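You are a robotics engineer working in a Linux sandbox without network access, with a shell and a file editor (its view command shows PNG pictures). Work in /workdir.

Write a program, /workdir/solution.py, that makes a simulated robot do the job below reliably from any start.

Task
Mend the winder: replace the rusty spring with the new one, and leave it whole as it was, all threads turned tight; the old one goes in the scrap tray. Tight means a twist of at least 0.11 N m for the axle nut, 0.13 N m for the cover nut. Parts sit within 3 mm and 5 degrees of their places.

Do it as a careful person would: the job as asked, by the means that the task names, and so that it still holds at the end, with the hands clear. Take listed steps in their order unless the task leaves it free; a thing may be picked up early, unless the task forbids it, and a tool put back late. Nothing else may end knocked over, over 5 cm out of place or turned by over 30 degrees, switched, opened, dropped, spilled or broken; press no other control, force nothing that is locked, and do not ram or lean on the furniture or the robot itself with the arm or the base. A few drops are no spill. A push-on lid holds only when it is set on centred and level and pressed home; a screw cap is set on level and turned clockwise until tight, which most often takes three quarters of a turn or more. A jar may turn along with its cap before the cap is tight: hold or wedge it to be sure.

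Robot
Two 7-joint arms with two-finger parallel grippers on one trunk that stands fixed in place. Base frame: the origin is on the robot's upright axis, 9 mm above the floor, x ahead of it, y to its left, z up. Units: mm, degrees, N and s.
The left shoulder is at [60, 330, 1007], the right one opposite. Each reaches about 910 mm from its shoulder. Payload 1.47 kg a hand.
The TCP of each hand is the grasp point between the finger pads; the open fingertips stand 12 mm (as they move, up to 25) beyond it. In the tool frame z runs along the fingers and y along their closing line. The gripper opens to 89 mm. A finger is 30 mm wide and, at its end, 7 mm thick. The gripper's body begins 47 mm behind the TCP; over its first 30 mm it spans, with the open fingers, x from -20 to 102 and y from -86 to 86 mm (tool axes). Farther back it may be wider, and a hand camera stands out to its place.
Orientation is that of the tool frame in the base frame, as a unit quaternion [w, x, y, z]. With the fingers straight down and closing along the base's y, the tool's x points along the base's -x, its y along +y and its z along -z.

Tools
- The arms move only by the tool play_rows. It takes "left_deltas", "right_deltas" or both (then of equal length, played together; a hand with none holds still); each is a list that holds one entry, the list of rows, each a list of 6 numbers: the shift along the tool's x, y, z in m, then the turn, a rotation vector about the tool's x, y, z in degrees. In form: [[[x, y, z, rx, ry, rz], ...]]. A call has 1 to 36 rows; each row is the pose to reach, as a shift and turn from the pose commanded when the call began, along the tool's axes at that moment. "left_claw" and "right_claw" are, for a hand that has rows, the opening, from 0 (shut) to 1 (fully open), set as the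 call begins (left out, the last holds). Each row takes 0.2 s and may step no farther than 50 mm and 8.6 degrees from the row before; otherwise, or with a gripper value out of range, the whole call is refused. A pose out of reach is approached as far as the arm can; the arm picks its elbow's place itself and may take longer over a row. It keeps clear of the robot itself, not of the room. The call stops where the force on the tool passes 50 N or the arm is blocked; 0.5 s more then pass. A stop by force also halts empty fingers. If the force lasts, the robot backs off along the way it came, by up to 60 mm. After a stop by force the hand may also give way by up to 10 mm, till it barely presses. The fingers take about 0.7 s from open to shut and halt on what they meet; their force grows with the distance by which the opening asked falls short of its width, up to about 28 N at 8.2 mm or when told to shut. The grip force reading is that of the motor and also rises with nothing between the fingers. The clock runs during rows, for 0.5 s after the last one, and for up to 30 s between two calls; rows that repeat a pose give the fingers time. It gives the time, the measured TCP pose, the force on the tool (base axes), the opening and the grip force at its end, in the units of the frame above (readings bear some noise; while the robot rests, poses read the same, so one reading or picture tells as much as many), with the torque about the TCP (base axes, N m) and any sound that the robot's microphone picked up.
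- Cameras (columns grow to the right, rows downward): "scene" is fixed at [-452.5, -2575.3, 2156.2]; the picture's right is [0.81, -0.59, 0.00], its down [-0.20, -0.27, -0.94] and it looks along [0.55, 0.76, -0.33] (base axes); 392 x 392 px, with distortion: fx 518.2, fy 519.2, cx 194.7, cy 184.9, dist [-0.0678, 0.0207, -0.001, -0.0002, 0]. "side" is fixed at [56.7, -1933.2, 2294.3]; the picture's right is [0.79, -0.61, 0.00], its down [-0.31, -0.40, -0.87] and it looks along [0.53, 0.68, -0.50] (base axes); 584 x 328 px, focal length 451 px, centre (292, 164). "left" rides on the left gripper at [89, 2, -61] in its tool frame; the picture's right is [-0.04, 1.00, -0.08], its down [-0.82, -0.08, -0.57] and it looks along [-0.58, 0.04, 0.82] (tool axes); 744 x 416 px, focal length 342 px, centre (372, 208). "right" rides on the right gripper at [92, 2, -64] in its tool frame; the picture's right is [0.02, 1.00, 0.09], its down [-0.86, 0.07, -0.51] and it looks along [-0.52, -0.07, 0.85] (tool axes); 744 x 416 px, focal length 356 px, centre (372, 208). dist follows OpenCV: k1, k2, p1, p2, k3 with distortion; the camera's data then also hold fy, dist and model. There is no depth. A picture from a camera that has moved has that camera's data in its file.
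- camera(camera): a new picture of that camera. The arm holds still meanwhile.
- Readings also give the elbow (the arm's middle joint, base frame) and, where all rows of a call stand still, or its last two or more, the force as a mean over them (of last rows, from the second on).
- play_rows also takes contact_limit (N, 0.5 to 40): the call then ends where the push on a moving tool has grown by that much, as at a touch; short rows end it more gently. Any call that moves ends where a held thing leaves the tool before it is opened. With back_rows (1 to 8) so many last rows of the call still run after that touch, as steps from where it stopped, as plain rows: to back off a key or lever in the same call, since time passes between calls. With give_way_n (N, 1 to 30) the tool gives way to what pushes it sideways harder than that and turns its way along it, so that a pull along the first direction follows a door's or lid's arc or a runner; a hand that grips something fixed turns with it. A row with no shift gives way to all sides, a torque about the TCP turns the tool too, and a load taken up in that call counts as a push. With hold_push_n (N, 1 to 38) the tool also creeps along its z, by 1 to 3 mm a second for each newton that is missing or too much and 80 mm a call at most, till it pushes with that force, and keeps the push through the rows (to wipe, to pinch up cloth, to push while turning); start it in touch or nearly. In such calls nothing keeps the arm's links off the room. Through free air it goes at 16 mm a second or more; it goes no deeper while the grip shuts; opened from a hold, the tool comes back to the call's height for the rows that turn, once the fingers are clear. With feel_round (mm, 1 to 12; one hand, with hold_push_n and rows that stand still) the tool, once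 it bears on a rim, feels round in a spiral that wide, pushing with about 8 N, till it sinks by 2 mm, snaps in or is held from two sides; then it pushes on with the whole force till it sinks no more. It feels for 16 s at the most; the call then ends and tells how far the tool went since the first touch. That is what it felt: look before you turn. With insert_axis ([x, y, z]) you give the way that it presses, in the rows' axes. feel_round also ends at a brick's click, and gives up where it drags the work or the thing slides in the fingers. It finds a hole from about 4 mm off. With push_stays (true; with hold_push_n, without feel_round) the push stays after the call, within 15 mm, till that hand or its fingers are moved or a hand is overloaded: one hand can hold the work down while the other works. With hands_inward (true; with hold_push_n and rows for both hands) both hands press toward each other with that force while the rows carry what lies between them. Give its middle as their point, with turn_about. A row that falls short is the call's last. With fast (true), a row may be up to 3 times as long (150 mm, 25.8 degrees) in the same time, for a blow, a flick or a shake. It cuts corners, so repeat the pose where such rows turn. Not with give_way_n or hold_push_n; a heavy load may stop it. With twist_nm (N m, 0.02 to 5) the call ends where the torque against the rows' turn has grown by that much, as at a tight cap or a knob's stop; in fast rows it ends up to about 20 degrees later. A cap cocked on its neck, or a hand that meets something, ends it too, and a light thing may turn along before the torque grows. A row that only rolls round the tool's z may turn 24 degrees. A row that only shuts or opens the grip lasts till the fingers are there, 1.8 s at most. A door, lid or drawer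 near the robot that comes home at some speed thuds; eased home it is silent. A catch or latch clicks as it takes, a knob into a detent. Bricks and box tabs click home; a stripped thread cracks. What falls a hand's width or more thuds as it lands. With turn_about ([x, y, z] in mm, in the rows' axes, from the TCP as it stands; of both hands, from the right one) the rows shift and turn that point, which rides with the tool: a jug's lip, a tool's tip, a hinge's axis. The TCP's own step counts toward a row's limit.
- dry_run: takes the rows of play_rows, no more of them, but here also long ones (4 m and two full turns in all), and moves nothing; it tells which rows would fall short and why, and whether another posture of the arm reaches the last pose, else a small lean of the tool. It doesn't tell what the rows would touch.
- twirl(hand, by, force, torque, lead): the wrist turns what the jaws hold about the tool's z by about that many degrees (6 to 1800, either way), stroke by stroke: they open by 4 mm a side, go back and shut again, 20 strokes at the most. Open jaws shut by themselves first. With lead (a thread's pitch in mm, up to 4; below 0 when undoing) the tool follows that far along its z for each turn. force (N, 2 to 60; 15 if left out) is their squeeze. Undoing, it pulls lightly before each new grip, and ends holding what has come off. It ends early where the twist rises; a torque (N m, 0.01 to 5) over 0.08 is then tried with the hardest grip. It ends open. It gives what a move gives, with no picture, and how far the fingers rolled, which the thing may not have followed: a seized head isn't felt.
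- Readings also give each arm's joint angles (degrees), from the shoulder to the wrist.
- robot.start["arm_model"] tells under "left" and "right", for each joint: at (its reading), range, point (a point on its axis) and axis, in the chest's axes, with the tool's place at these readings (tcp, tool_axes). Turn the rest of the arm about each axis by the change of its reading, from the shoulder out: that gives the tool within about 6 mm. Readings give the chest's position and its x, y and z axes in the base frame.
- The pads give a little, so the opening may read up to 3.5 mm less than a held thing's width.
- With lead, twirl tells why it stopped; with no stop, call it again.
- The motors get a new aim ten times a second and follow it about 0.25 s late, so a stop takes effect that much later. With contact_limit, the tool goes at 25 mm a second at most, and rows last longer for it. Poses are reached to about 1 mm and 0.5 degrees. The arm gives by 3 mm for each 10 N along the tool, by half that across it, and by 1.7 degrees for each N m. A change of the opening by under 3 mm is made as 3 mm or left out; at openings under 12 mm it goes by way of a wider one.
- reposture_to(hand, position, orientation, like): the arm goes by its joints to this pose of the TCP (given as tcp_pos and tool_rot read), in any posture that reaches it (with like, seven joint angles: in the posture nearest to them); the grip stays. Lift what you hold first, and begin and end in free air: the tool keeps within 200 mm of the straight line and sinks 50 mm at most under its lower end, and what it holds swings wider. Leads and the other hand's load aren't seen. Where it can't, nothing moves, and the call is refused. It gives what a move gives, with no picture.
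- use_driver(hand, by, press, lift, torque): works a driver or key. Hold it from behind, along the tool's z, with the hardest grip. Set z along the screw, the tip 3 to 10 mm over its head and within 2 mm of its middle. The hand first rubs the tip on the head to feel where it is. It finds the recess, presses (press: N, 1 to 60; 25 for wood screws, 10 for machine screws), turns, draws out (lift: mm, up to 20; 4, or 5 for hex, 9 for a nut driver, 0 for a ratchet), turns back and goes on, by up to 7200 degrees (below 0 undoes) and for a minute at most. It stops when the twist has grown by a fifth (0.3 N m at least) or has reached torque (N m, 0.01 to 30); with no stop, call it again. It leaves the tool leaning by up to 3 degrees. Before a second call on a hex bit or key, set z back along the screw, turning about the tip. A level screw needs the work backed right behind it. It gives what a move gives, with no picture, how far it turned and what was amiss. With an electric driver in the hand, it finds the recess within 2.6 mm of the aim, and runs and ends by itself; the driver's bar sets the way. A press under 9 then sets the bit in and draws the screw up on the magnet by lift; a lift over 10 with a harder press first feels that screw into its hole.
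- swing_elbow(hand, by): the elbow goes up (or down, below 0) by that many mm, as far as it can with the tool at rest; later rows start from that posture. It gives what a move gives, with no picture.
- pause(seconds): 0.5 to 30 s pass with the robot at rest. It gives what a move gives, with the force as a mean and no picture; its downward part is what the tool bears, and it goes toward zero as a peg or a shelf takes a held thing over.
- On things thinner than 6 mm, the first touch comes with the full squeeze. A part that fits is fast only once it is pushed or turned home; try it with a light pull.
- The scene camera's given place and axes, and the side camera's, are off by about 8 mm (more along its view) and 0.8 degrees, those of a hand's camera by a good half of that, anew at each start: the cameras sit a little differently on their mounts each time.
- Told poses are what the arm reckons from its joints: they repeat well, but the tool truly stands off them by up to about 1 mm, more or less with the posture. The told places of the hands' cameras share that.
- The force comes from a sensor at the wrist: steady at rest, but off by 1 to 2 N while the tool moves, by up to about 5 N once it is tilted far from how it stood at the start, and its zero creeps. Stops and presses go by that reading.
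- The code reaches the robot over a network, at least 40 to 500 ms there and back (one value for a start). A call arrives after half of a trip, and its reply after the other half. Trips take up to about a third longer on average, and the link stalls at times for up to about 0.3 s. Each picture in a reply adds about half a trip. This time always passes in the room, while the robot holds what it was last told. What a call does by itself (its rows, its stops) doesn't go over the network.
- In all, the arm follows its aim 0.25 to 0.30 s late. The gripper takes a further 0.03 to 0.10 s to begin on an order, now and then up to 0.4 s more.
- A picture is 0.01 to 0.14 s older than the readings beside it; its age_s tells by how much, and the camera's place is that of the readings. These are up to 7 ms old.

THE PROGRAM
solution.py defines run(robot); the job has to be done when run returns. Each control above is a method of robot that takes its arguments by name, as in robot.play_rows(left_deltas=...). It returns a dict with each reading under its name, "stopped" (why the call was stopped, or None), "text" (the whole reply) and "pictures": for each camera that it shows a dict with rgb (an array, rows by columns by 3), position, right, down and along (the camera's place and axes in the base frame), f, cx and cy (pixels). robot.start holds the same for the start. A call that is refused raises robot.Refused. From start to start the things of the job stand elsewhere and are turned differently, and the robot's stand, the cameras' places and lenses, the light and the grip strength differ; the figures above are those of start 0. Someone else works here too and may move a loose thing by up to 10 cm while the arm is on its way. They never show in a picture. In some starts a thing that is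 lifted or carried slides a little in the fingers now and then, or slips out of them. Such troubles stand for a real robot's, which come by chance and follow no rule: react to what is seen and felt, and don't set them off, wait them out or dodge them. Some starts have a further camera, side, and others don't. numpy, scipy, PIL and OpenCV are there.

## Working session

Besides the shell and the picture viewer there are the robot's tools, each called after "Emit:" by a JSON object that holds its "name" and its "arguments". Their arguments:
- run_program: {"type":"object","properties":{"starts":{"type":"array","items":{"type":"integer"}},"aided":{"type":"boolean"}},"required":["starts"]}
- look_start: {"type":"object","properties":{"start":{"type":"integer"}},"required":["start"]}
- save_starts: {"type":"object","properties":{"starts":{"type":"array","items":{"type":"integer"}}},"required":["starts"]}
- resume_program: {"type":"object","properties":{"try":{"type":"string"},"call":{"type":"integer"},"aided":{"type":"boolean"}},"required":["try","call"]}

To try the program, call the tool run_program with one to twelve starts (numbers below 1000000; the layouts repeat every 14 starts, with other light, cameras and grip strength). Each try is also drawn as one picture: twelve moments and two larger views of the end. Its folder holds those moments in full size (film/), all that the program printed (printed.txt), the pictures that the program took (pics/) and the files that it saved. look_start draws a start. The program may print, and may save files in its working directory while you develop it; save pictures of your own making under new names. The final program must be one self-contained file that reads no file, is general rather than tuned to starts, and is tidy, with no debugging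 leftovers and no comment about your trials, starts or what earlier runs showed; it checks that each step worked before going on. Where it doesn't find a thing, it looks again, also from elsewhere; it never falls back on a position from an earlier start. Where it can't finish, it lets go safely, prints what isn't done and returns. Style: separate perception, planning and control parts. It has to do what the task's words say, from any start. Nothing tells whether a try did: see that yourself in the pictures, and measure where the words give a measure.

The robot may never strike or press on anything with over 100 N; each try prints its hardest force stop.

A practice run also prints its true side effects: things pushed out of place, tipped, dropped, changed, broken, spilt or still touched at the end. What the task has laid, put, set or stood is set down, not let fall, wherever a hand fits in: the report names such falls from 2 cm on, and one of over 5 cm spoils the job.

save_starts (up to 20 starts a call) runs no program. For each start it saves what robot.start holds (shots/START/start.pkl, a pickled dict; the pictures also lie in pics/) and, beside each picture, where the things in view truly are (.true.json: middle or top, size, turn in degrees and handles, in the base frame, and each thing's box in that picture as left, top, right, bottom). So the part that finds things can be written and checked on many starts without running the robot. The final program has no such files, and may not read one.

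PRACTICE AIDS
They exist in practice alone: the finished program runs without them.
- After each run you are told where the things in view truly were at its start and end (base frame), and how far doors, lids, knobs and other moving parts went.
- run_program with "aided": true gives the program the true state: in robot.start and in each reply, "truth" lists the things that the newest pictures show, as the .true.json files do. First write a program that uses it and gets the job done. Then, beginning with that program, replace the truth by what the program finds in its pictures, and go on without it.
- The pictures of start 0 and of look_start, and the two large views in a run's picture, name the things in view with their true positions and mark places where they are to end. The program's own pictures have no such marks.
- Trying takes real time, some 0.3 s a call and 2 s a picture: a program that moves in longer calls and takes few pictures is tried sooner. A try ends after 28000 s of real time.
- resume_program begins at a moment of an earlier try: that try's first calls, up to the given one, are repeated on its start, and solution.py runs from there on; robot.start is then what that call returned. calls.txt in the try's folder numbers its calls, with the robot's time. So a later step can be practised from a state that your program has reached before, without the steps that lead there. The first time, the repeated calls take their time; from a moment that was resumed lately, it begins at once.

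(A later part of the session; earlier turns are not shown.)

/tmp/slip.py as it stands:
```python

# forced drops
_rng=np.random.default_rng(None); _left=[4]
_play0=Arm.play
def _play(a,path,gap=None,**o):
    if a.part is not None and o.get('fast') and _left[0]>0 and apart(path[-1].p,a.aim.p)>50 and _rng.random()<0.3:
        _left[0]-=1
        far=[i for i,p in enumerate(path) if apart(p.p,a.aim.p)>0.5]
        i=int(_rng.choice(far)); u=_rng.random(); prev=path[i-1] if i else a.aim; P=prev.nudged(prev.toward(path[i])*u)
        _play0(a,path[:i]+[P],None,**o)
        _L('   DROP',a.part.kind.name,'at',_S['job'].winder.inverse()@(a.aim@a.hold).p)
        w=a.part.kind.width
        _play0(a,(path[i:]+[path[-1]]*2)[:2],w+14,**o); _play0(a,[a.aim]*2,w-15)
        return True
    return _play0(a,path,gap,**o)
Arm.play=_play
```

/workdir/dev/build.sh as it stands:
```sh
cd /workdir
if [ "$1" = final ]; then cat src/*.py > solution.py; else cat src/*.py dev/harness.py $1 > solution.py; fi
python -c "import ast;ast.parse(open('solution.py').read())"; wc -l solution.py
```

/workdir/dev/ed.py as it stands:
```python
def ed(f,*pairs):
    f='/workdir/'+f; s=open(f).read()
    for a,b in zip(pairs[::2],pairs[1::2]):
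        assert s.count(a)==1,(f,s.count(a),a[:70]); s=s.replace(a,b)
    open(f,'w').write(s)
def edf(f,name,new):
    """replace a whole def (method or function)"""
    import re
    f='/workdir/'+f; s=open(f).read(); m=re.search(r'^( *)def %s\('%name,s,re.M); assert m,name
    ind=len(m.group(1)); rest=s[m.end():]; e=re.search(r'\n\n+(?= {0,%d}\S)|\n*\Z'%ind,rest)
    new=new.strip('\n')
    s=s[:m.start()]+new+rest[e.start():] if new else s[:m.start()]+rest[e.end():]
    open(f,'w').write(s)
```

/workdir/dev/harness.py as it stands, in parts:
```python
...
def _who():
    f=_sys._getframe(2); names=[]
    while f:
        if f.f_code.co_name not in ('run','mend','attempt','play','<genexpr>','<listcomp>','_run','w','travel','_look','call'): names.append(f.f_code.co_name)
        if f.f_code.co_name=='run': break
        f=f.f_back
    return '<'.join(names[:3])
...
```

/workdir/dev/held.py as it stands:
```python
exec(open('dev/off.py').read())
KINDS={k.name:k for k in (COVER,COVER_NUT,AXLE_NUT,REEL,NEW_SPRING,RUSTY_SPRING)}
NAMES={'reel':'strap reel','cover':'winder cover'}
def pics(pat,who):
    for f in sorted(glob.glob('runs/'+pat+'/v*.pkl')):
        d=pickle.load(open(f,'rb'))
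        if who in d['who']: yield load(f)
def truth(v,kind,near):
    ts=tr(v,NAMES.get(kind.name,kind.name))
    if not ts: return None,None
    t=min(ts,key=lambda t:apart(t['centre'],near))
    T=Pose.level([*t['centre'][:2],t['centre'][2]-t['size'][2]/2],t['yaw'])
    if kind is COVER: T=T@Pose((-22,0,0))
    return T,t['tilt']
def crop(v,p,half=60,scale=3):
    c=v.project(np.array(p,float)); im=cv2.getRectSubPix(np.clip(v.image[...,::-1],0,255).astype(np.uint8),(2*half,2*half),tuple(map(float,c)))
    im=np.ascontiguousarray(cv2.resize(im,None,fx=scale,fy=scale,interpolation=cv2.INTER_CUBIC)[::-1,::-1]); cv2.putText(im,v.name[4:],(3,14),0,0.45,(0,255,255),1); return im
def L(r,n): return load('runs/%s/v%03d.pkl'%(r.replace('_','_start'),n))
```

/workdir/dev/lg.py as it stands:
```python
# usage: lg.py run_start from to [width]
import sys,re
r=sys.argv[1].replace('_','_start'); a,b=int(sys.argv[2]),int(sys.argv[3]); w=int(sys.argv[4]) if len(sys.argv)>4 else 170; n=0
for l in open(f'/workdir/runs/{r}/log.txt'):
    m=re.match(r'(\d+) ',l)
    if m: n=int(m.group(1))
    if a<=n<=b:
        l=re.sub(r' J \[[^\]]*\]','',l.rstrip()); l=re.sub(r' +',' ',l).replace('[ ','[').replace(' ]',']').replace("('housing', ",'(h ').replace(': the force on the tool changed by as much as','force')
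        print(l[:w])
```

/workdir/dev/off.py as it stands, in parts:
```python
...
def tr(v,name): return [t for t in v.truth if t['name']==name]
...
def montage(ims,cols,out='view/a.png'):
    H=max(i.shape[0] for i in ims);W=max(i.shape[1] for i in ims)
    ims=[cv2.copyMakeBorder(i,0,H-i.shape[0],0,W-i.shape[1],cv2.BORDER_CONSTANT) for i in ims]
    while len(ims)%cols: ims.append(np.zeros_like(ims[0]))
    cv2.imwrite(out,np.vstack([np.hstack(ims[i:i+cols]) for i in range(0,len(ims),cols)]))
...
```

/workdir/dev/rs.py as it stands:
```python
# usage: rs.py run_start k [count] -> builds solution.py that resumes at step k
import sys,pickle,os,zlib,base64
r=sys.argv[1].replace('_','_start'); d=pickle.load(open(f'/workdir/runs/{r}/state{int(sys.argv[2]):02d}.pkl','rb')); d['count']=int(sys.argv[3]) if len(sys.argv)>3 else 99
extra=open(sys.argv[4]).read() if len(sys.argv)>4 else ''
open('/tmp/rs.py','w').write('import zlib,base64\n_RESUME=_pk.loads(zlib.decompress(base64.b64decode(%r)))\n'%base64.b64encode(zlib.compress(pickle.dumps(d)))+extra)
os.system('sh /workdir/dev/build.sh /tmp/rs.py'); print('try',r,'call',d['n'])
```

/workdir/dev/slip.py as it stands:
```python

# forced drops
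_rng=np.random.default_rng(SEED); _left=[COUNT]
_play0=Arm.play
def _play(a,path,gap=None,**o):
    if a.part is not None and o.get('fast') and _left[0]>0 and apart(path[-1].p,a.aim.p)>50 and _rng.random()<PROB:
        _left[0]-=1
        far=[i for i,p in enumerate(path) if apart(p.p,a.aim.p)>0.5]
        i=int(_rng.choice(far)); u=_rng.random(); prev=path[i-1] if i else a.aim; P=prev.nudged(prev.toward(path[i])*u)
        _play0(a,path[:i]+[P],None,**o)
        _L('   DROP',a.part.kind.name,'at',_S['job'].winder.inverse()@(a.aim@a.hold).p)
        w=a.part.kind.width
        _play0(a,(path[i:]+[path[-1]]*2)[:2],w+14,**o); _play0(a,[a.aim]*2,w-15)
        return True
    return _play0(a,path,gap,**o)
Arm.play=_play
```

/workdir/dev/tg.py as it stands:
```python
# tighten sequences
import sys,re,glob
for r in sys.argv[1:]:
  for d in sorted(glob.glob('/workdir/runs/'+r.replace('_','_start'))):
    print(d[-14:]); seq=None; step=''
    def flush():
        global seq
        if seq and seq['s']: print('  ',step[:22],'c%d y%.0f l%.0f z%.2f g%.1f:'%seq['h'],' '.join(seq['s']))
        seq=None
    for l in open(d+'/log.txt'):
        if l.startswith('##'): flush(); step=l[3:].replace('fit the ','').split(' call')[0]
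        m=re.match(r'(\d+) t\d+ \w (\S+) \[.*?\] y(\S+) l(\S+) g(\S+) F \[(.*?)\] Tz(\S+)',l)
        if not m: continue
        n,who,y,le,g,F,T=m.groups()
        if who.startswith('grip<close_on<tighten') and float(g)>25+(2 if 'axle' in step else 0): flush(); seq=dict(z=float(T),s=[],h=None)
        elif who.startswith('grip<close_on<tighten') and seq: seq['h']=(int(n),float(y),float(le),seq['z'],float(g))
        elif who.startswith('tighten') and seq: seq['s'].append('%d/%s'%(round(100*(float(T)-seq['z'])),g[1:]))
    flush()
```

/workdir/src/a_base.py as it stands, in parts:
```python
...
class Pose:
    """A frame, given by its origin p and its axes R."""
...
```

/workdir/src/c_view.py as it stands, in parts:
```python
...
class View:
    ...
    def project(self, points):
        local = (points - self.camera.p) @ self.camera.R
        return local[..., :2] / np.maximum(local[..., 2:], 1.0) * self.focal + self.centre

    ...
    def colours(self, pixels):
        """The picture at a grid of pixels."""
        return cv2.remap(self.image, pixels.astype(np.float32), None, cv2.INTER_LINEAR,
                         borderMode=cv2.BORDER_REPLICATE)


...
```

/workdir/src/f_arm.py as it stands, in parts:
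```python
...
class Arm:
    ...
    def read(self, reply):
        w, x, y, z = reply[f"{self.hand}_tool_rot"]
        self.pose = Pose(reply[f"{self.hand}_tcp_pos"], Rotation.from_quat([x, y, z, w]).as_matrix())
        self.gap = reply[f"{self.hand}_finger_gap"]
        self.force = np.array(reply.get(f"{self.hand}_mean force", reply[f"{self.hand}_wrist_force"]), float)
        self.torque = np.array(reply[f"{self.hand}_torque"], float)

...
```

View /workdir/view/a.png

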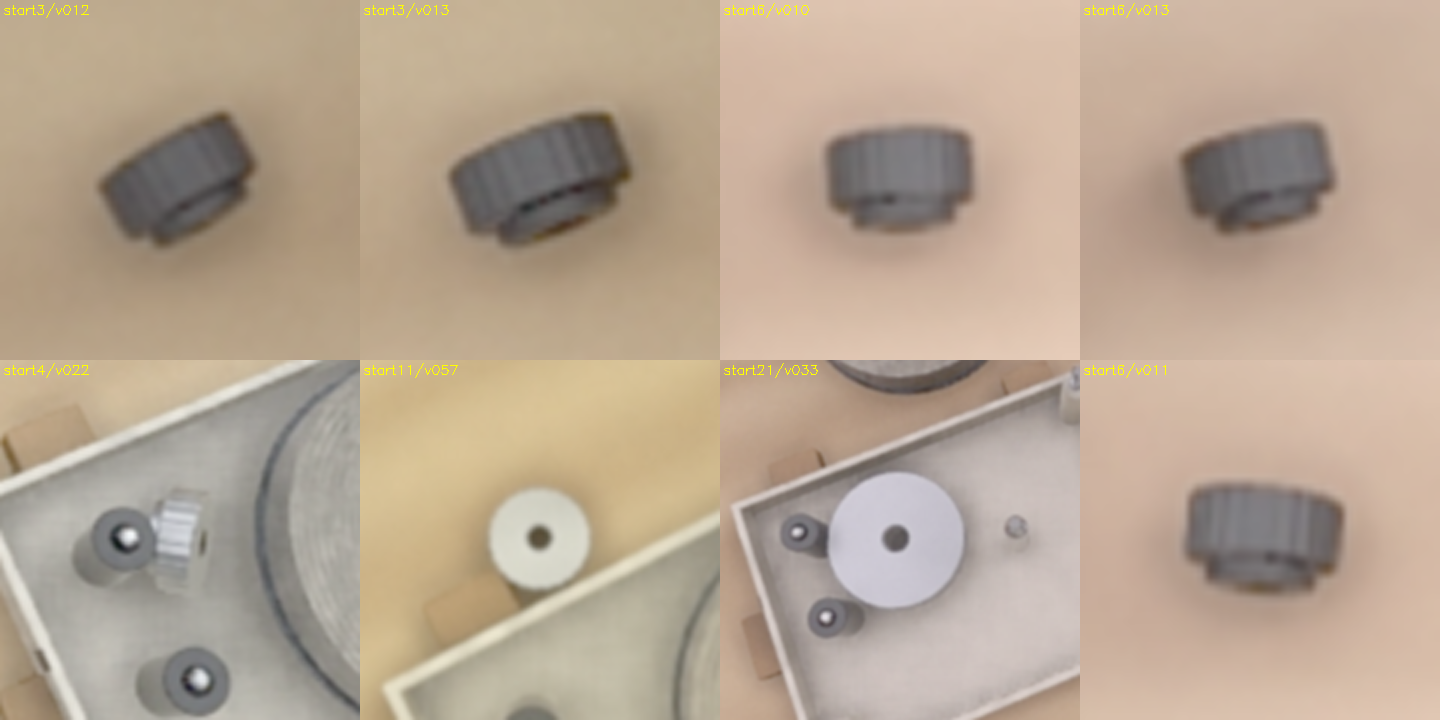

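```bash
cd /workdir && for s in 5 4; do grep -B5 -A3 -m2 'fell short' runs/018_start$s/log.txt | sed "s/  */ /g; s/F \[[^]]*\] //; s/_play<//" | cut -c1-260; echo; done; python dev/tg.py '018_*' | awk '/uns|ns\//{printf "\n%s ",$0; next} {printf "%s[%d]%s ",$1,NF-8,$NF}'
```

```text
468 t894 L move<put_on [683. 184.4 829.5] y-0.0 l0.2 g18.5 Tz0.01 J [10, 41, 4, 81, -3, 58, 15] 
469 t894 L move<put_on [683.9 183.8 828.1] y0.0 l0.5 g18.5 Tz0.00 J [10, 41, 4, 81, -3, 57, 15] 
470 t912 L press<put_on [684.1 182. 820.5] y-0.2 l0.6 g18.5 Tz0.01 J [11, 42, 4, 81, -4, 56, 15] the left tool went since the first touch: [0.2, -1.4, -0.2]
471 t914 L grip<screw [684.2 182.1 820.6] y-0.2 l0.6 g26.8 Tz0.00 J [11, 42, 4, 81, -4, 56, 15] 
472 t915 L move<screw [680.5 178.1 814.8] y-0.5 l0.3 g27.2 Tz0.02 J [11, 42, 4, 82, -3, 56, 15] 
!! While trying to fit the cover nut: a move fell short.
473 t917 L grip<free_hand [680.1 175.3 814. ] y-0.6 l0.7 g36.0 Tz-0.03 J [10, 42, 4, 82, -3, 56, 15] 
474 t919 L slide<free_hand [680. 176.4 840.5] y-0.5 l0.7 g36.4 Tz0.00 J [10, 40, 5, 80, -3, 60, 15] 
475 t921 L move<go [641. 189. 914.8] y-13.1 l19.9 g88.4 Tz0.01 J [7, 15, 7, 114, -4, 31, 3] 

 grip R None
211 t397 L move<go [703.7 76.4 824.2] y41.7 l25.2 g31.8 Tz0.01 J [12, 53, 4, 64, 24, 63, 47] 
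212 PIC v037 straddle<pick<pick_loose ('housing', [720.0, 96.0, 766.0], -90.0, 0)
 = measure axle nut [693.2 57.4 753.6] y125.4 l57.6 true [694. 61. 750.5] y8 tilt 64 ERR [-0.8 -3.6 3.1]
213 t399 L move<straddle [701.4 78.6 803.5] y41.6 l25.3 g32.9 Tz0.11 J [11, 55, 4, 65, 25, 62, 46] 
!! While trying to take off the axle nut: a move fell short.
214 t401 L grip<free_hand [701.6 78.2 804.6] y41.6 l25.3 g42.3 Tz-0.02 J [11, 55, 4, 65, 25, 62, 46] 
215 t402 L slide<free_hand [701. 80.7 820.5] y41.8 l25.3 g42.0 Tz0.00 J [11, 53, 4, 65, 24, 64, 47] 
216 t405 L move<go [678.2 61. 883. ] y-23.3 l19.9 g88.9 Tz0.02 J [20, 31, 4, 95, -4, 34, 3] 
!! While trying to take off the axle nut: a move fell short.
217 t406 L move<go [678.7 59.1 891.1] y-23.2 l19.9 g88.9 Tz0.01 J [20, 31, 4, 94, -4, 35, 3] 
218 PIC v038 view_of<find<remove ('housing', [720.0, 96.0, 766.0], -90.0, 0)
219 t407 L move<go [678.2 132.9 891. ] y-17.6 l20.1 g88.9 Tz0.02 J [15, 26, 3, 102, -2, 32, 1] 


uns/018_start0 
uns/018_start1 
ns/018_start11 
ns/018_start17 
ns/018_start18 
ns/018_start21 
ns/018_start24 
uns/018_start3 
uns/018_start4 
uns/018_start5 
uns/018_start6 
uns/018_start9 
```

```bash
cd /workdir && cat > /tmp/t.py <<'EOF'
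exec(open('dev/held.py').read())
ims=[]
for v in (L('014_4',25),L('018_21',33),L('018_11',57)):
    t=tr(v,'winder housing')[0]; W=Pose(*v.d['winder'])
    x,y=np.meshgrid(np.arange(-80,125,0.4),np.arange(-80,80,0.4)); P=W@np.stack([x,y,0*x+9.5],-1)
    im=np.ascontiguousarray(np.clip(v.colours(v.project(P)),0,255).astype(np.uint8)[...,::-1])
    for X in range(-80,125,10):
        for Y in range(-80,80,10): cv2.circle(im,(int((X+80)/.4),int((Y+80)/.4)),2 if X%50==0 and Y%50==0 else 0,(0,0,255),-1)
    ims.append(im)
montage(ims,3)
EOF
python /tmp/t.py
```

```text
(no output)
```

View /workdir/view/a.png

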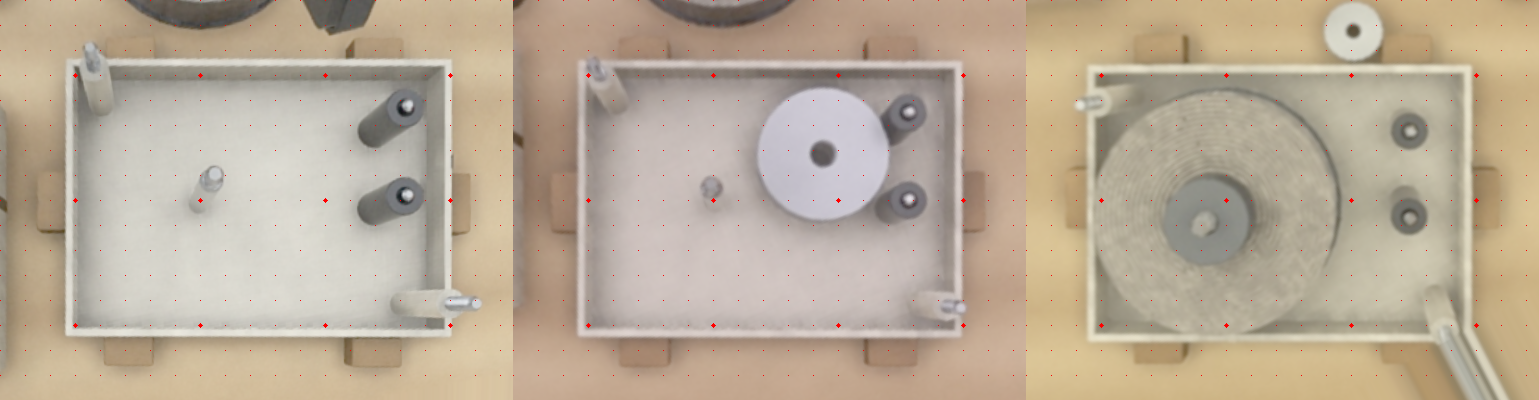

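```bash
cd /workdir && python - <<'EOF'
exec(open('dev/ed.py').read())
ed('dev/harness.py',"'_look','call')","'_look','call','_play','_att')")
EOF
python dev/lg.py 018_5 466 486 210 | sed 's/_play<//'; grep '^470' runs/018_start5/log.txt;  grep -h 'press<put_on' runs/01[48]_*/log.txt | grep -vc STOP; grep -h 'press<put_on' runs/01[48]_*/log.txt | wc -l
```

```text
466 t892 L move<go [684.4 184.6 834.] y0.5 l0.2 g18.5 F [-0.9 -0.2 0.2] Tz0.00
467 PIC v061 check_hold<put_on<install (h [730.0, 124.0, 776.0], -87.0, 0)
 = held cover nut [683.9 184.6 806.8] y-2.6 l0.3 true [685. 185. 808.] y-23 tilt 0 ERR [-1.1 -0.4 -1.2]
 = expected cover nut [683.8 184.5 807.4] y-2.6 l0.3 true [685. 185. 808.] y-23 tilt 0 ERR [-1.2 -0.5 -0.6]
 = winder winder housing [727.3 146.6 750.1] y-86.7 l0.0 true [728.8 146. 751.] y-87 tilt 0 ERR [-1.6 0.6 -0.9]
468 t894 L move<put_on [683. 184.4 829.5] y-0.0 l0.2 g18.5 F [-0.9 -0.3 0.] Tz0.01
469 t894 L move<put_on [683.9 183.8 828.1] y0.0 l0.5 g18.5 F [-1.3 0. 0.] Tz0.00
470 t912 L press<put_on [684.1 182. 820.5] y-0.2 l0.6 g18.5 F [-1.4 0.2 4.4] Tz0.01 the left tool went since the first touch: [0.2, -1.4, -0.2]
471 t914 L grip<screw [684.2 182.1 820.6] y-0.2 l0.6 g26.8 F [-0.8 -0.2 0.1] Tz0.00
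472 t915 L move<screw [680.5 178.1 814.8] y-0.5 l0.3 g27.2 F [-0.5 1.9 2.6] Tz0.02
!! While trying to fit the cover nut: a move fell short.
473 t917 L grip<free_hand [680.1 175.3 814.] y-0.6 l0.7 g36.0 F [-0.2 -0.5 2.7] Tz-0.03
474 t919 L slide<free_hand [680. 176.4 840.5] y-0.5 l0.7 g36.4 F [-1.1 -0.1 0.1] Tz0.00
475 t921 L move<go [641. 189. 914.8] y-13.1 l19.9 g88.4 F [-1. -0.1 -0.1] Tz0.01
476 PIC v062 view_of<find<install (h [730.0, 124.0, 776.0], -86.0, 0)
477 t923 L move<go [640.9 259.8 914.9] y-6.2 l19.7 g88.4 F [-0.7 -0.1 0.4] Tz0.01
478 PIC v063 view_of<find<install (h [730.0, 124.0, 776.0], -86.0, 0)
 = search cover nut [685.1 182.8 793.6] y-87.8 l3.7 true [685. 183. 794.] y-23 tilt 0 ERR [0.1 -0.2 -0.4]
 = winder winder housing [727.7 145.9 749.9] y-86.1 l0.0 true [728.5 145.9 751.] y-86 tilt 0 ERR [-0.7 -0.1 -1.1]
479 t926 L move<go [685. 180.7 852.1] y-0.0 l3.6 g28.3 F [-0.6 0. 0.1] Tz0.00
480 PIC v064 straddle<install<_att (h [730.0, 124.0, 776.0], -86.0, 0)
 = winder winder housing [727.2 146. 749.8] y-86.1 l0.0 true [728.5 145.9 751.] y-86 tilt 0 ERR [-1.2 0. -1.2]
481 t927 L move<straddle [683.2 181.6 838.2] y0.0 l0.1 g28.3 F [-0.9 -0.4 0.2] Tz0.00
482 t929 L slide<straddle [683.4 182.5 815.1] y0.0 l0.1 g28.3 F [-0.8 -0.4 0.1] Tz0.00
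483 t930 L grip<screw [683.5 182.4 815.3] y0.0 l0.1 g28.3 F [-0.9 -0.3 0.2] Tz0.01
484 t931 L move<screw [683.5 182.3 815.3] y0.0 l0.1 g28.3 F [-0.9 -0.3 0.3] Tz0.00
485 t934 L swing<screw [683.6 183.2 816.3] y150.0 l0.3 g28.3 F [-1. -0.5 0.1] Tz0.00
486 t943 L swing<screw [684.8 181.4 816.4] y-90.2 l0.2 g19.6 F [3.7 -1.7 0.3] Tz0.02
470 t912 L _play<press<put_on [684.1 182.  820.5] y-0.2 l0.6 g18.5 F [-1.4  0.2  4.4] Tz0.01 J [11, 42, 4, 81, -4, 56, 15]  the left tool went since the first touch: [0.2, -1.4, -0.2]
20
59
```

```bash
cd /workdir && wc -l src/*.py && cat dev/build.sh && cat dev/slip.sh && ls runs | tail -20
```

```text
  111 src/a_base.py
  128 src/b_shapes.py
  164 src/c_view.py
  274 src/d_find.py
  179 src/e_plan.py
  139 src/f_arm.py
  584 src/g_job.py
 1579 total
cd /workdir
if [ "$1" = final ]; then cat src/*.py > solution.py; else cat src/*.py dev/harness.py $1 > solution.py; fi
python -c "import ast;ast.parse(open('solution.py').read())"; wc -l solution.py
# usage: slip.sh run_start step count seed ndrops prob
cd /workdir; sed "s/SEED/$4/;s/COUNT/$5/;s/PROB/$6/" dev/slip.py > /tmp/slip.py
if [ "$1" = all ]; then sh dev/build.sh /tmp/slip.py; else python dev/rs.py $1 $2 $3 /tmp/slip.py; fi
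014_start4
014_start5
014_start6
014_start7
014_start9
015_start2
016_start2
017_start11
018_start0
018_start1
018_start11
018_start17
018_start18
018_start21
018_start24
018_start3
018_start4
018_start5
018_start6
018_start9
```

```bash
cd /workdir && cat src/g_job.py
```

```text
@dataclass(eq=False)
class Part:
    kind: Kind
    seat: tuple  # the place of its foot in the winder's frame
    pose: Pose = None  # where it was last seen or left
    astray: bool = False  # whether it may have fallen or tipped since


class Job:
    """The steps of the repair. Each begins with a look at where its part is, so it can be repeated."""
    TRIES = 10

    def __init__(self, robot):
        self.robot = robot
        self.arms = [Arm(robot, hand) for hand in ("left", "right")]
        self.main = self.winder = self.level = self.board = self.tray = None
        self.bumps = []  # where a finger has met something
        self.nuts = [Part(COVER_NUT, (*stud, 39)) for stud in STUDS]
        self.cover, self.reel = Part(COVER, (0, 0, 16)), Part(REEL, (0, 0, 16))
        self.old, self.new = Part(RUSTY_SPRING, (0, 0, 4)), Part(NEW_SPRING, (0, 0, 4))
        self.stack = [*self.nuts, self.cover, Part(AXLE_NUT, (0, 0, 42)), self.reel]
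        self.parts = [*self.stack, self.old, self.new]

    # ---- the order of the work

    def steps(self):
        return [("find the winder", self.survey, ()),
                *[(f"take off the {part.kind.name}", self.remove, (part,)) for part in [*self.stack, self.old]],
                ("lay the rusty spring in the scrap tray", self.scrap, (self.old,)),
                *[(f"fit the {part.kind.name}", self.install, (part,)) for part in [self.new, *self.stack[::-1]]]]

    def mend(self):
        """Does the job; returns the names of the steps that are not done."""
        steps = self.steps()
        try:
            while steps:
                self.attempt(*steps[0])
                del steps[0]
        except Failure as failure:
            print(f"Stopping: {failure}.")
        for arm in self.arms:
            self.withdraw(arm)
        return [name for name, _, _ in steps]

    def attempt(self, name, step, parts):
        for _ in range(self.TRIES):
            try:
                return step(*parts)
            except (Mishap, self.robot.Refused) as mishap:
                print(f"While trying to {name}: {mishap}.")
                for arm in self.arms:
                    self.free_hand(arm)
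                for part in parts:
                    part.astray = True
        raise Failure(f"could not {name}")

    def free_hand(self, arm):
        """After a mishap: lays down what the hand still carries, or lets go of what stands."""
        for tries_left in (2, 1, 0):
            with contextlib.suppress(Mishap, self.robot.Refused):
                if arm.part is not None and tries_left:
                    self.park(arm)
                elif arm.part is not None:
                    arm.slide(arm.aim.at_height(self.level).p)
                    self.release(arm, arm.pose @ arm.hold)
        arm.part = None
        if self.winder is not None and arm.aim.p[2] < self.clear_height(arm) - 1:
            arm.grip(arm.gap + 2 * FINGER_ROOM)
            arm.slide(arm.aim.at_height(self.clear_height(arm)).p, limit=10)

    def withdraw(self, arm):
        try:
            self.rest(arm)
        except (Mishap, self.robot.Refused) as mishap:
            print(f"The {arm.hand} arm did not get back to rest: {mishap}.")

    # ---- getting about

    def clear_height(self, arm, goal=None):
        """The TCP's height at which the fingers, and what they hold, pass over all on the way to a goal."""
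        hanging, radius = 32.0, 60.0
        if arm.part is not None:
            hanging = arm.aim.p[2] - arm.part.kind.solid(arm.aim @ arm.hold)[:, 2].min()
            radius = max(arm.part.kind.radius, arm.part.kind.width / 2 + 15)
        tall = [(self.winder @ (MIDDLE, 0, 0), 95), (self.cover.pose.p, 35)]
        if goal is not None and all(beside(point, arm.aim.p, goal.p) > radius + size for point, size in tall):
            return self.level + REEL.height + hanging + 6
        return self.level + (WINDER_HEIGHT if self.closed else 53) + hanging + 2

    def rest(self, arm):
        goal = arm.reach.rest()
        if np.linalg.norm(arm.aim.p - goal.p) > 20:
            arm.travel(goal, 0 if self.winder is None else self.clear_height(arm) + 40, OPEN)

    def go(self, arm, goal, gap=None):
        """Takes an arm to a pose, with the other one out of its way."""
        for other in self.arms:
            if other is not arm:
                self.rest(other)
        arm.travel(goal, 0 if self.winder is None else self.clear_height(arm, goal), gap)

    def view_of(self, point, distance=230, arm=None, **how):
        """A picture from above a point, or None where no arm gets there."""
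        nearest = min(self.arms, key=lambda one: apart(point, one.reach.shoulder) - 110 * (one is self.main))
        arm = arm or nearest
        goal = arm.reach.viewpoint(arm.lens, point, distance, **how)
        if goal is None:
            return None
        self.go(arm, goal, OPEN)
        view = arm.look()
        if self.board is not None:
            self.board.update(view)
        return view

    # ---- finding things

    def survey(self):
        """Finds the winder, and learns how the cameras sit and where the board is free."""
        for arm in self.arms:
            arm.unfold()
        for arm in self.arms:
            for goal in arm.reach.lookouts():
                if arm.mount is None:
                    self.go(arm, goal, OPEN)
                    arm.mount = mount_from_fingers(arm.look())
        cover = self.first_sight_of_cover()
        arm = self.main = min(self.arms, key=lambda one: apart(cover.p, one.reach.shoulder))
        middle = cover @ (MIDDLE, 0, 23)
        views = [self.view_of(middle, 215, arm, aside=aside, least_tilt=tilt)
                 for aside, tilt in ((-45, 10), (45, 10), (10, 30))]
        if None in views:
            raise Failure("the winder is out of reach")
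        mount, sighting = mount_from_cover(views, np.zeros(6) if arm.mount is None else arm.mount, cover)
        if sighting.support < 0.6:
            raise Mishap("the views of the winder don't agree")
        arm.mount, self.winder = mount, sighting.pose.raised(-16)
        self.level = self.winder.p[2]
        for part in [*self.stack, self.old]:
            part.pose = self.seat(part)
        self.board = BoardMap(views[-1], self.winder.p.copy())
        for side in (-140, 140):
            view = self.view_of(self.winder.p + (-70, side, 0), 340, arm)
            view = view.without(COVER.solid(self.cover.pose, 5))
            self.new.pose = self.new.pose or spot(view, NEW_SPRING, self.winder.p, 360)
            self.tray = self.tray or spot_tray(view, self.level)
        self.find_tray()
        if self.new.pose is None:
            self.find(self.new)

    def first_sight_of_cover(self):
        for arm in self.arms:
            for goal in arm.reach.lookouts():
                self.go(arm, goal, OPEN)
                cover = spot_cover(arm.look().without_fingers())
                if cover is not None:
                    return cover
        raise Failure("the winder is nowhere to be seen")

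    def search_points(self, last):
        """Where to look for a thing: where it was, round there, and then all over the bench."""
        points = [self.winder.p + (x, y, 0) for y in (-300, -190, -80, 30, 140, 250) for x in (40, -40, -120)]
        if last is None:
            return points
        shifts = ((0, 0, 0), (0, 75, 0), (-60, 0, 0), (0, -75, 0), (60, 0, 0))
        last = last.at_height(min(last.p[2], self.level + 25)).p
        return [last + shift for shift in shifts] + sorted(points, key=lambda point: apart(point, last))

    def seat(self, part):
        return self.winder @ Pose(part.seat)

    def is_seated(self, part):
        """Whether the part is on its pin: a nut on its thread, any other right home."""
        if part.pose is None or any(arm.part is part for arm in self.arms):
            return False
        off = self.seat(part).toward(part.pose)
        play = 4 + (part.kind.thread.length if part.kind.thread else 0)
        return apart(off, (0, 0)) < 3.5 and -5 < off[2] < play and part.pose.lean < (12 if part.kind.thread else 3)

    @property
    def closed(self):
        return self.is_seated(self.cover)

    def find(self, part):
        """Looks for a part till it is found, and notes where it is."""
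        others = [other.pose @ (UP * other.kind.face[2]) for other in self.parts if other is not part and other.pose
                  and (other in self.nuts or other is self.cover or not self.is_seated(other))]
        views, yaw = [], (part.pose or self.winder).yaw
        for point in self.search_points(part.pose):
            view = self.view_of(point)
            if view is None:
                continue
            if part.pose is not None and not part.astray:
                pose = spot(view, part.kind, part.pose.p, 8, others)
                part.astray = pose is None
                if pose is not None:
                    part.pose = pose.at_height(part.pose.p[2])
                    return
            for other in sorted(views, key=lambda one: apart(one.camera.p, view.camera.p))[:2]:
                pose = search([other, view], part.kind, Pose.level((*point[:2], self.level), yaw), others)
                if pose is not None:
                    self.note(part, pose, view)
                    return
            views.append(view)
        raise Failure(f"the {part.kind.name} is nowhere to be seen")

    def note(self, part, pose, view):
        """Notes a part's new pose; one whose middle is as low as it can be stands level."""
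        if part is not self.cover and apart(pose.p, self.seat(part).p) < 25:
            with contextlib.suppress(Mishap):
                self.check_winder(view.without(part.kind.solid(pose)))
        seat, half = self.seat(part), UP * part.kind.height / 2
        upright = Pose.level(pose @ half - half, pose.yaw)
        z = seat.p[2] if apart(upright.p, seat.p) < 3.5 else self.level
        part.pose, part.astray = upright.at_height(z) if abs(upright.p[2] - z) < 2.2 else pose, False

    def find_tray(self):
        for point in self.search_points(self.tray):
            view = self.view_of(point, 260)
            tray = None if view is None else spot_tray(view, self.level)
            if tray is not None:
                self.tray = tray
                return view
        raise Failure("the scrap tray is nowhere to be seen")

    def check_winder(self, view):
        """Measures the winder anew, as it has some play between its chocks."""
        if not self.closed and self.is_seated(self.reel):
            view = view.without(REEL.solid(self.seat(self.reel)))
        pose = measure_winder(view, self.winder.at_height(self.level), self.closed)
        if pose is None:
            raise Mishap("the winder is not where it was")
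        seated = [part for part in self.parts if self.is_seated(part)]
        self.winder = pose
        for part in seated:
            part.pose = self.seat(part)

    def check_hold(self, arm):
        """Sees how the part lies in the hand; returns the view, with the part masked out."""
        kind = arm.part.kind
        view = arm.look()
        held = measure_held(view, kind, view.tool @ arm.hold)
        if held is None:
            raise Mishap(f"the {kind.name} is not as it was gripped")
        arm.hold = view.tool.inverse() @ held
        return view.without(kind.solid(held))

    # ---- picking up and laying down

    def straddle(self, arm, part, yaw, tilt):
        """Brings the open fingers round a part, with a last look from just above it."""
        kind = part.kind
        above = max(kind.height - kind.tips + 20, self.level + 48 - part.pose.p[2] - kind.tips)
        hover = grasp_askew(kind, part.pose, yaw, tilt).raised(above + 0.5 * min(part.pose.lean, 30))
        self.go(arm, hover, kind.width + 2 * FINGER_ROOM)
        view = arm.look()
        if self.is_seated(part):
            self.check_winder(view)
        else:
            pose = measure(view, kind, part.pose)
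            if pose is None:
                raise Mishap(f"the {kind.name} is no longer where it was")
            part.pose = pose
        goal = grasp_askew(kind, part.pose, yaw, tilt)
        closing = goal.R[:, 1]
        arm.move(goal.shifted((UP - closing * closing[2]) * (kind.height - kind.tips + 12)))
        arm.slide(goal.p, gentle=2)
        if arm.pose.p[2] > goal.p[2] + 4:
            self.bumps += [arm.pose @ (0, side * (arm.gap / 2 + 4), fingertip(arm.gap)) for side in (1, -1)]
            raise Mishap(f"a finger met something beside the {kind.name}")

    def close_on(self, arm, part):
        """Grips a part without dragging at it; returns the force that the free hand read."""
        arm.grip(None)
        free_force = arm.force
        arm.grip(part.kind.width - 15)
        if not arm.holds(part.kind):
            raise Mishap(f"the fingers missed the {part.kind.name}")
        arm.relieve(free_force)
        return free_force

    def take(self, arm, part):
        """Notes that the part is in the hand; the fingers have centred it between them."""
        hold = arm.pose.inverse() @ part.pose
        arm.part, arm.hold = part, Pose(hold.p * (1, 0, 1), hold.R)

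    def pick(self, arm, part, yaw, tilt):
        self.straddle(arm, part, yaw, tilt)
        free_force = self.close_on(arm, part)
        self.take(arm, part)
        self.draw_up(arm, free_force)
        self.bumps = []
        if part.pose.p[2] == self.level:
            self.board.mark(part.kind.solid(part.pose, 10), True)
        if part.pose.lean > 1:
            arm.move(arm.aim.at_height(max(self.clear_height(arm), arm.aim.p[2])))
            arm.move(self.carry_pose(arm, (arm.aim @ arm.hold).p))

    def draw_up(self, arm, free_force):
        """Lifts the held part gently off its footing or its pin; one that is caught is left there."""
        part, start = arm.part, arm.aim.p
        held, seat = arm.aim @ arm.hold, self.seat(part)
        lift = max(10, (apart(held.p, seat.p) < 10) * (seat.p[2] + part.kind.entry + 3 - held.p[2]))
        for _ in range(3):
            stopped = arm.slide(start + UP * lift)
            caught = arm.force[2] < free_force[2] - (2.0 if part.kind.thread else 3.5)
            if caught or not stopped:
                break
        if caught or stopped:
            arm.slide(start, limit=8)
            part.pose, arm.part = held, None
            raise Mishap(f"the {part.kind.name} is caught")

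    @property
    def square_yaw(self):
        """The tool's yaw that closes the fingers along the winder's length."""
        return wrapped(self.winder.yaw + 90, 180)

    def best_grip(self, arm, part, least_tilt=0):
        obstacles = np.vstack([self.winder @ HOUSING_BULK, self.tray @ TRAY_RIM, *self.bumps]
                              + [other.pose @ other.kind.outline[:, :3] for other in self.parts
                                 if other is not part and other.pose is not None])
        liked = self.square_yaw + (part.pose.yaw - self.winder.yaw if part is self.cover else 0)
        floor = self.level - BOARD_THICKNESS * (part.pose.p[2] < self.level - 5)
        return plan_grip(arm.reach, obstacles, floor, part.kind, part.pose, liked, least_tilt)

    def pick_loose(self, part, arms, least_tilt=0):
        """Picks a loose part up with whichever of the arms takes it best; returns that arm."""
        grips = {arm: self.best_grip(arm, part, least_tilt) for arm in arms}
        able = [arm for arm in arms if grips[arm] is not None]
        if not able:
            raise Failure(f"the {part.kind.name} is out of reach")
        arm = min(able, key=lambda one: grips[one].cost + 12 * (one is not self.main))
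        self.pick(arm, part, grips[arm].yaw, grips[arm].tilt)
        return arm

    def fetch(self, arm, part, tilt):
        """Gets a loose part into a hand with this tilt, by way of a free spot if need be."""
        grip = self.best_grip(arm, part, tilt)
        if grip is None or grip.tilt != tilt or grip.cost > tilt + 40 or part.pose.lean > 1:
            self.park(self.pick_loose(part, self.arms))
            self.find(part)
        self.pick_loose(part, [arm], tilt)

    def carry_pose(self, arm, foot, yaw=None):
        return carrying(arm.aim, arm.aim @ arm.hold, foot, yaw)

    def lay_down(self, arm, foot, yaw):
        """Stands the held part on a point and lets go once it is borne."""
        goal = self.carry_pose(arm, foot, yaw)
        self.go(arm, goal.at_height(self.clear_height(arm, goal)))
        touched = arm.slide(goal.raised(-5).p, limit=2.5, gentle=9)
        held = arm.pose @ arm.hold
        self.board.mark(arm.part.kind.solid(held), False)
        if not touched or arm.pose.p[2] > goal.p[2] + 9:
            raise Mishap(f"the {arm.part.kind.name} found no footing")
        self.release(arm, Pose.level(held.p, held.yaw).at_height(foot[2]))

    def release(self, arm, pose):
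        part, arm.part = arm.part, None
        part.pose = pose
        arm.grip(part.kind.width + 2 * FINGER_ROOM)
        arm.move(arm.aim.at_height(self.clear_height(arm)))

    def park(self, arm):
        """Lays the held part on a free spot, from which the main arm can take it upright."""
        part = arm.part
        later = [other.kind for other in [*self.stack, self.old] if other is not part and self.is_seated(other)]
        toward = self.tray.p if part is self.old else arm.aim.p
        possible = arm.reach.covers(part.kind, self.board.points, arm.aim.lean if arm.aim.lean > 8 else 0)
        for reachable in (possible & self.main.reach.covers(part.kind, self.board.points, 0), possible):
            foot = plan_spot(self.board, reachable, part.kind, later, (arm.aim @ arm.hold).yaw, toward)
            if foot is not None:
                self.lay_down(arm, foot, arm.reach.bearing(foot) if arm.aim.lean > 8 else arm.aim.yaw)
                return
        raise Mishap(f"there is no room for the {part.kind.name}")

    # ---- taking apart

    def remove(self, part):
        self.find(part)
        if not self.is_seated(part):
            if (part.pose.p[2] == self.level and apart(part.pose.p, self.tray.p) > 60
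                    and apart(part.pose.p, self.winder @ (MIDDLE, 0, 0)) > 95):
                return
            arm = self.pick_loose(part, self.arms)
        elif part.kind.thread:
            arm = self.unscrew(part)
        else:
            arm = self.main
            self.pick(arm, part, self.square_yaw, self.seat_tilt(part))
        self.park(arm)

    def stroke(self, nut):
        stroke = plan_stroke(self.main.reach, nut.kind, self.seat(nut).p)
        if stroke is None:
            raise Failure(f"the {nut.kind.name} is out of reach")
        return stroke

    def seat_tilt(self, part):
        """The tilt with which the main arm holds a part at its seat."""
        if part.kind.thread:
            return self.stroke(part).tilt
        tilt = self.main.reach.least_tilt(part.kind, self.seat(part).p, self.square_yaw)
        if tilt is None:
            raise Failure("the winder is out of reach")
        return tilt

    def unscrew(self, nut):
        """Turns a nut off its thread, stroke by stroke, and lifts it clear."""
        arm, kind, thread, stroke = self.main, nut.kind, nut.kind.thread, self.stroke(nut)
        self.straddle(arm, nut, stroke.middle, stroke.tilt)
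        axis, lead = nut.pose.p, thread.pitch * stroke.angle / 360
        arm.swing(axis, -stroke.angle / 2)
        for count in range(1, math.ceil((thread.turns + 3) * 360 / stroke.angle)):
            arm.swing(axis, stroke.angle, lead, gap=0)
            if not arm.holds(kind):
                break
            arm.swing(axis, -stroke.angle, -lead, gap=kind.width + STROKE_ROOM)
            if count * stroke.angle / 360 > thread.turns + 0.3 and self.draw_off(arm, nut, axis):
                arm.swing(axis, stroke.middle - arm.aim.yaw, pace=12)
                return arm
        arm.swing(axis, stroke.middle - arm.aim.yaw, gap=kind.width + STROKE_ROOM)
        raise Mishap(f"the {kind.name} does not come off")

    def draw_off(self, arm, nut, axis):
        """Lifts an undone nut with a light pull while turning on; gives it back if it still holds."""
        start, length = arm.aim, nut.kind.thread.length
        arm.move(start.raised(length))
        free_force = self.close_on(arm, nut)
        nut.pose = self.seat(nut).raised(length)
        self.take(arm, nut)
        for angle, rise in ((20, 0.5), (10, 1.2), (10, 1.8), (10, 3)):
            arm.swing(axis, angle, rise, pace=8)
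            if arm.force[2] < free_force[2] - 1.6:
                arm.part = None
                arm.move(arm.aim.at_height(start.p[2] + length))
                arm.swing(axis, start.yaw - arm.aim.yaw, -length, gap=nut.kind.width + STROKE_ROOM)
                return False
        return True

    # ---- the old spring

    def scrap(self, spring):
        """Lays the rusty spring in the tray."""
        if self.is_in_tray(spring):
            return
        self.find(spring)
        arm = min(self.arms, key=lambda one: apart(self.tray.p, one.reach.shoulder))
        tilt = arm.reach.least_tilt(spring.kind, self.tray.p, self.tray_yaw(arm))
        if tilt is None:
            raise Failure("the scrap tray is out of reach")
        self.fetch(arm, spring, tilt)
        self.go(arm, self.carry_pose(arm, self.tray.p + UP * 36, self.tray_yaw(arm)))
        if not shows_tray(self.check_hold(arm), self.tray):
            raise Mishap("the tray is no longer where it was")
        self.lay_down(arm, self.tray @ (0, 0, TRAY_FLOOR), self.tray_yaw(arm))
        if not self.is_in_tray(spring):
            raise Mishap("the rusty spring is not to be seen in the tray")

    def is_in_tray(self, spring):
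        view = self.find_tray().without_fingers()
        marks = round_marks(view, spring.kind, self.tray @ (0, 0, TRAY_FLOOR), 28)
        return any(score > 0.45 for score, _ in marks)

    def tray_yaw(self, arm):
        bearing = arm.reach.bearing(self.tray.p)
        return bearing + wrapped(self.tray.yaw - bearing, 90)

    # ---- building up

    def install(self, part):
        self.find(part)
        if not self.is_seated(part):
            self.fetch(self.main, part, self.seat_tilt(part))
            self.put_on(part)
        elif part.kind.thread:
            stroke = self.stroke(part)
            self.straddle(self.main, part, stroke.middle, stroke.tilt)
            self.screw(part, 0)
        self.check_home(part)

    def check_home(self, part):
        seat = self.seat(part)
        aside = math.copysign(110, (self.winder @ (MIDDLE, 0, 0))[1] - seat.p[1])
        view = self.view_of(seat.p + (-20, aside, 0), 220, self.main) or self.view_of(self.winder.p, 260, self.main)
        self.check_winder(view)
        rise = measure_rise(view, part.kind, self.seat(part))
        if rise is None or rise > 2.5:
            raise Mishap(f"the {part.kind.name} is not home")

    def over_seat(self, arm, height):
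        """The tool's pose that holds its part so high over that part's seat."""
        part, seat = arm.part, self.seat(arm.part)
        if part is self.cover:
            return seat.raised(height) @ arm.hold.inverse()
        yaw = self.stroke(part).middle if part.kind.thread else self.square_yaw
        return self.carry_pose(arm, seat.p + UP * height, yaw)

    def put_on(self, part):
        """Lowers the held part over its pin: a nut to the start of its thread, others right home."""
        arm, kind = self.main, part.kind
        self.go(arm, self.over_seat(arm, max(kind.entry + 10, 57 - part.seat[2])))
        view = self.check_hold(arm)
        if part is not self.cover:
            self.check_winder(view)
        for height in (5, 3):
            arm.move(self.over_seat(arm, kind.entry + height))
        bottom, free_force = self.over_seat(arm, kind.thread.length if kind.thread else 0).p[2], arm.force
        for feel in (4, 4, 5) if kind.thread else (0, 3, 4, 5):
            if kind.thread or self.lower(arm, bottom) > 2.5:
                arm.press(feel)
            if arm.pose.p[2] < bottom + (1.5 if kind.thread else 2.5):
                break
        else:
            self.draw_up(arm, free_force)
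            raise Mishap(f"the {kind.name} does not go on")
        if kind.thread:
            part.pose, arm.part = self.seat(part), None
            self.screw(part, kind.thread.turns - 0.5)
        else:
            self.release(arm, self.seat(part))

    @staticmethod
    def lower(arm, bottom):
        """Goes down till the held part is borne; returns how far the tool then is above the height bottom."""
        arm.slide(arm.aim.at_height(bottom - 3).p, gentle=6)
        return arm.pose.p[2] - bottom

    def screw(self, nut, free_turns):
        """Turns a nut, which the fingers are round, down and tight; briskly for the first free_turns."""
        arm, kind, thread, stroke = self.main, nut.kind, nut.kind.thread, self.stroke(nut)
        axis, loose = self.seat(nut).p, kind.width + STROKE_ROOM
        arm.grip(loose)
        arm.move(grasp(kind, axis, stroke.middle, stroke.tilt))
        turned, tight, margins = 0.0, False, list(TORQUE_MARGINS)
        while not tight and margins and turned < (thread.turns + 3) * 360:
            brisk = turned + stroke.angle < free_turns * 360
            angle = stroke.angle if brisk else min(stroke.angle, 240)
            lead = thread.pitch * angle / 360
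            start = grasp(kind, axis + UP * lead, stroke.high, stroke.tilt)
            arm.swing(axis, stroke.high - arm.aim.yaw, start.p[2] - arm.aim.p[2], gap=loose)
            free_twist = arm.twist(axis)
            stopped = arm.swing(axis, -angle, -lead, gap=0, pace=22 if brisk else 7, twist_nm=0.1)
            turned += stroke.high - arm.aim.yaw + 10 * stopped
            if not arm.holds(kind):
                break
            if stopped or arm.twist(axis) - free_twist > 0.1:
                twist = self.tighten(arm, nut, stroke, thread.tight + margins[0])
                tight = twist >= thread.tight + margins[0]
                margins = margins[1:] if twist > 0.08 else margins
        arm.grip(loose)
        arm.swing(axis, stroke.middle - arm.aim.yaw)
        if not tight:
            raise Mishap(f"the {kind.name} does not come tight")

    def tighten(self, arm, nut, stroke, torque):
        """Takes a fresh grip and turns on in small steps, up to a torque; returns the most that the nut bore.

        Pads that slip on the nut's corners take hold again on its flats.
        """
        axis, half = self.seat(nut).p, min(27.0, stroke.angle / 2)
        arm.grip(nut.kind.width + STROKE_ROOM)
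        arm.swing(axis, stroke.middle + half - arm.aim.yaw)
        arm.move(grasp(nut.kind, axis, stroke.middle + half, stroke.tilt))
        arm.grip(None)
        free_twist = arm.twist(axis)
        free_force = self.close_on(arm, nut)
        most, first_gap = 0.0, arm.gap
        for count in range(int(2 * half / 3)):
            arm.play([arm.aim.swung(-3, axis)] * 3)
            most = max(most, arm.twist(axis) - free_twist)
            turns_freely = count >= 4 and most < 0.05 and abs(arm.gap - first_gap) < 0.5
            if most >= torque or turns_freely:
                break
            arm.relieve(free_force, 3)
        return most


def run(robot):
    left_undone = Job(robot).mend()
    if left_undone:
        print("Not done: " + "; ".join(left_undone) + ".")
    else:
        print("The winder is mended and the rusty spring is in the scrap tray.")
```

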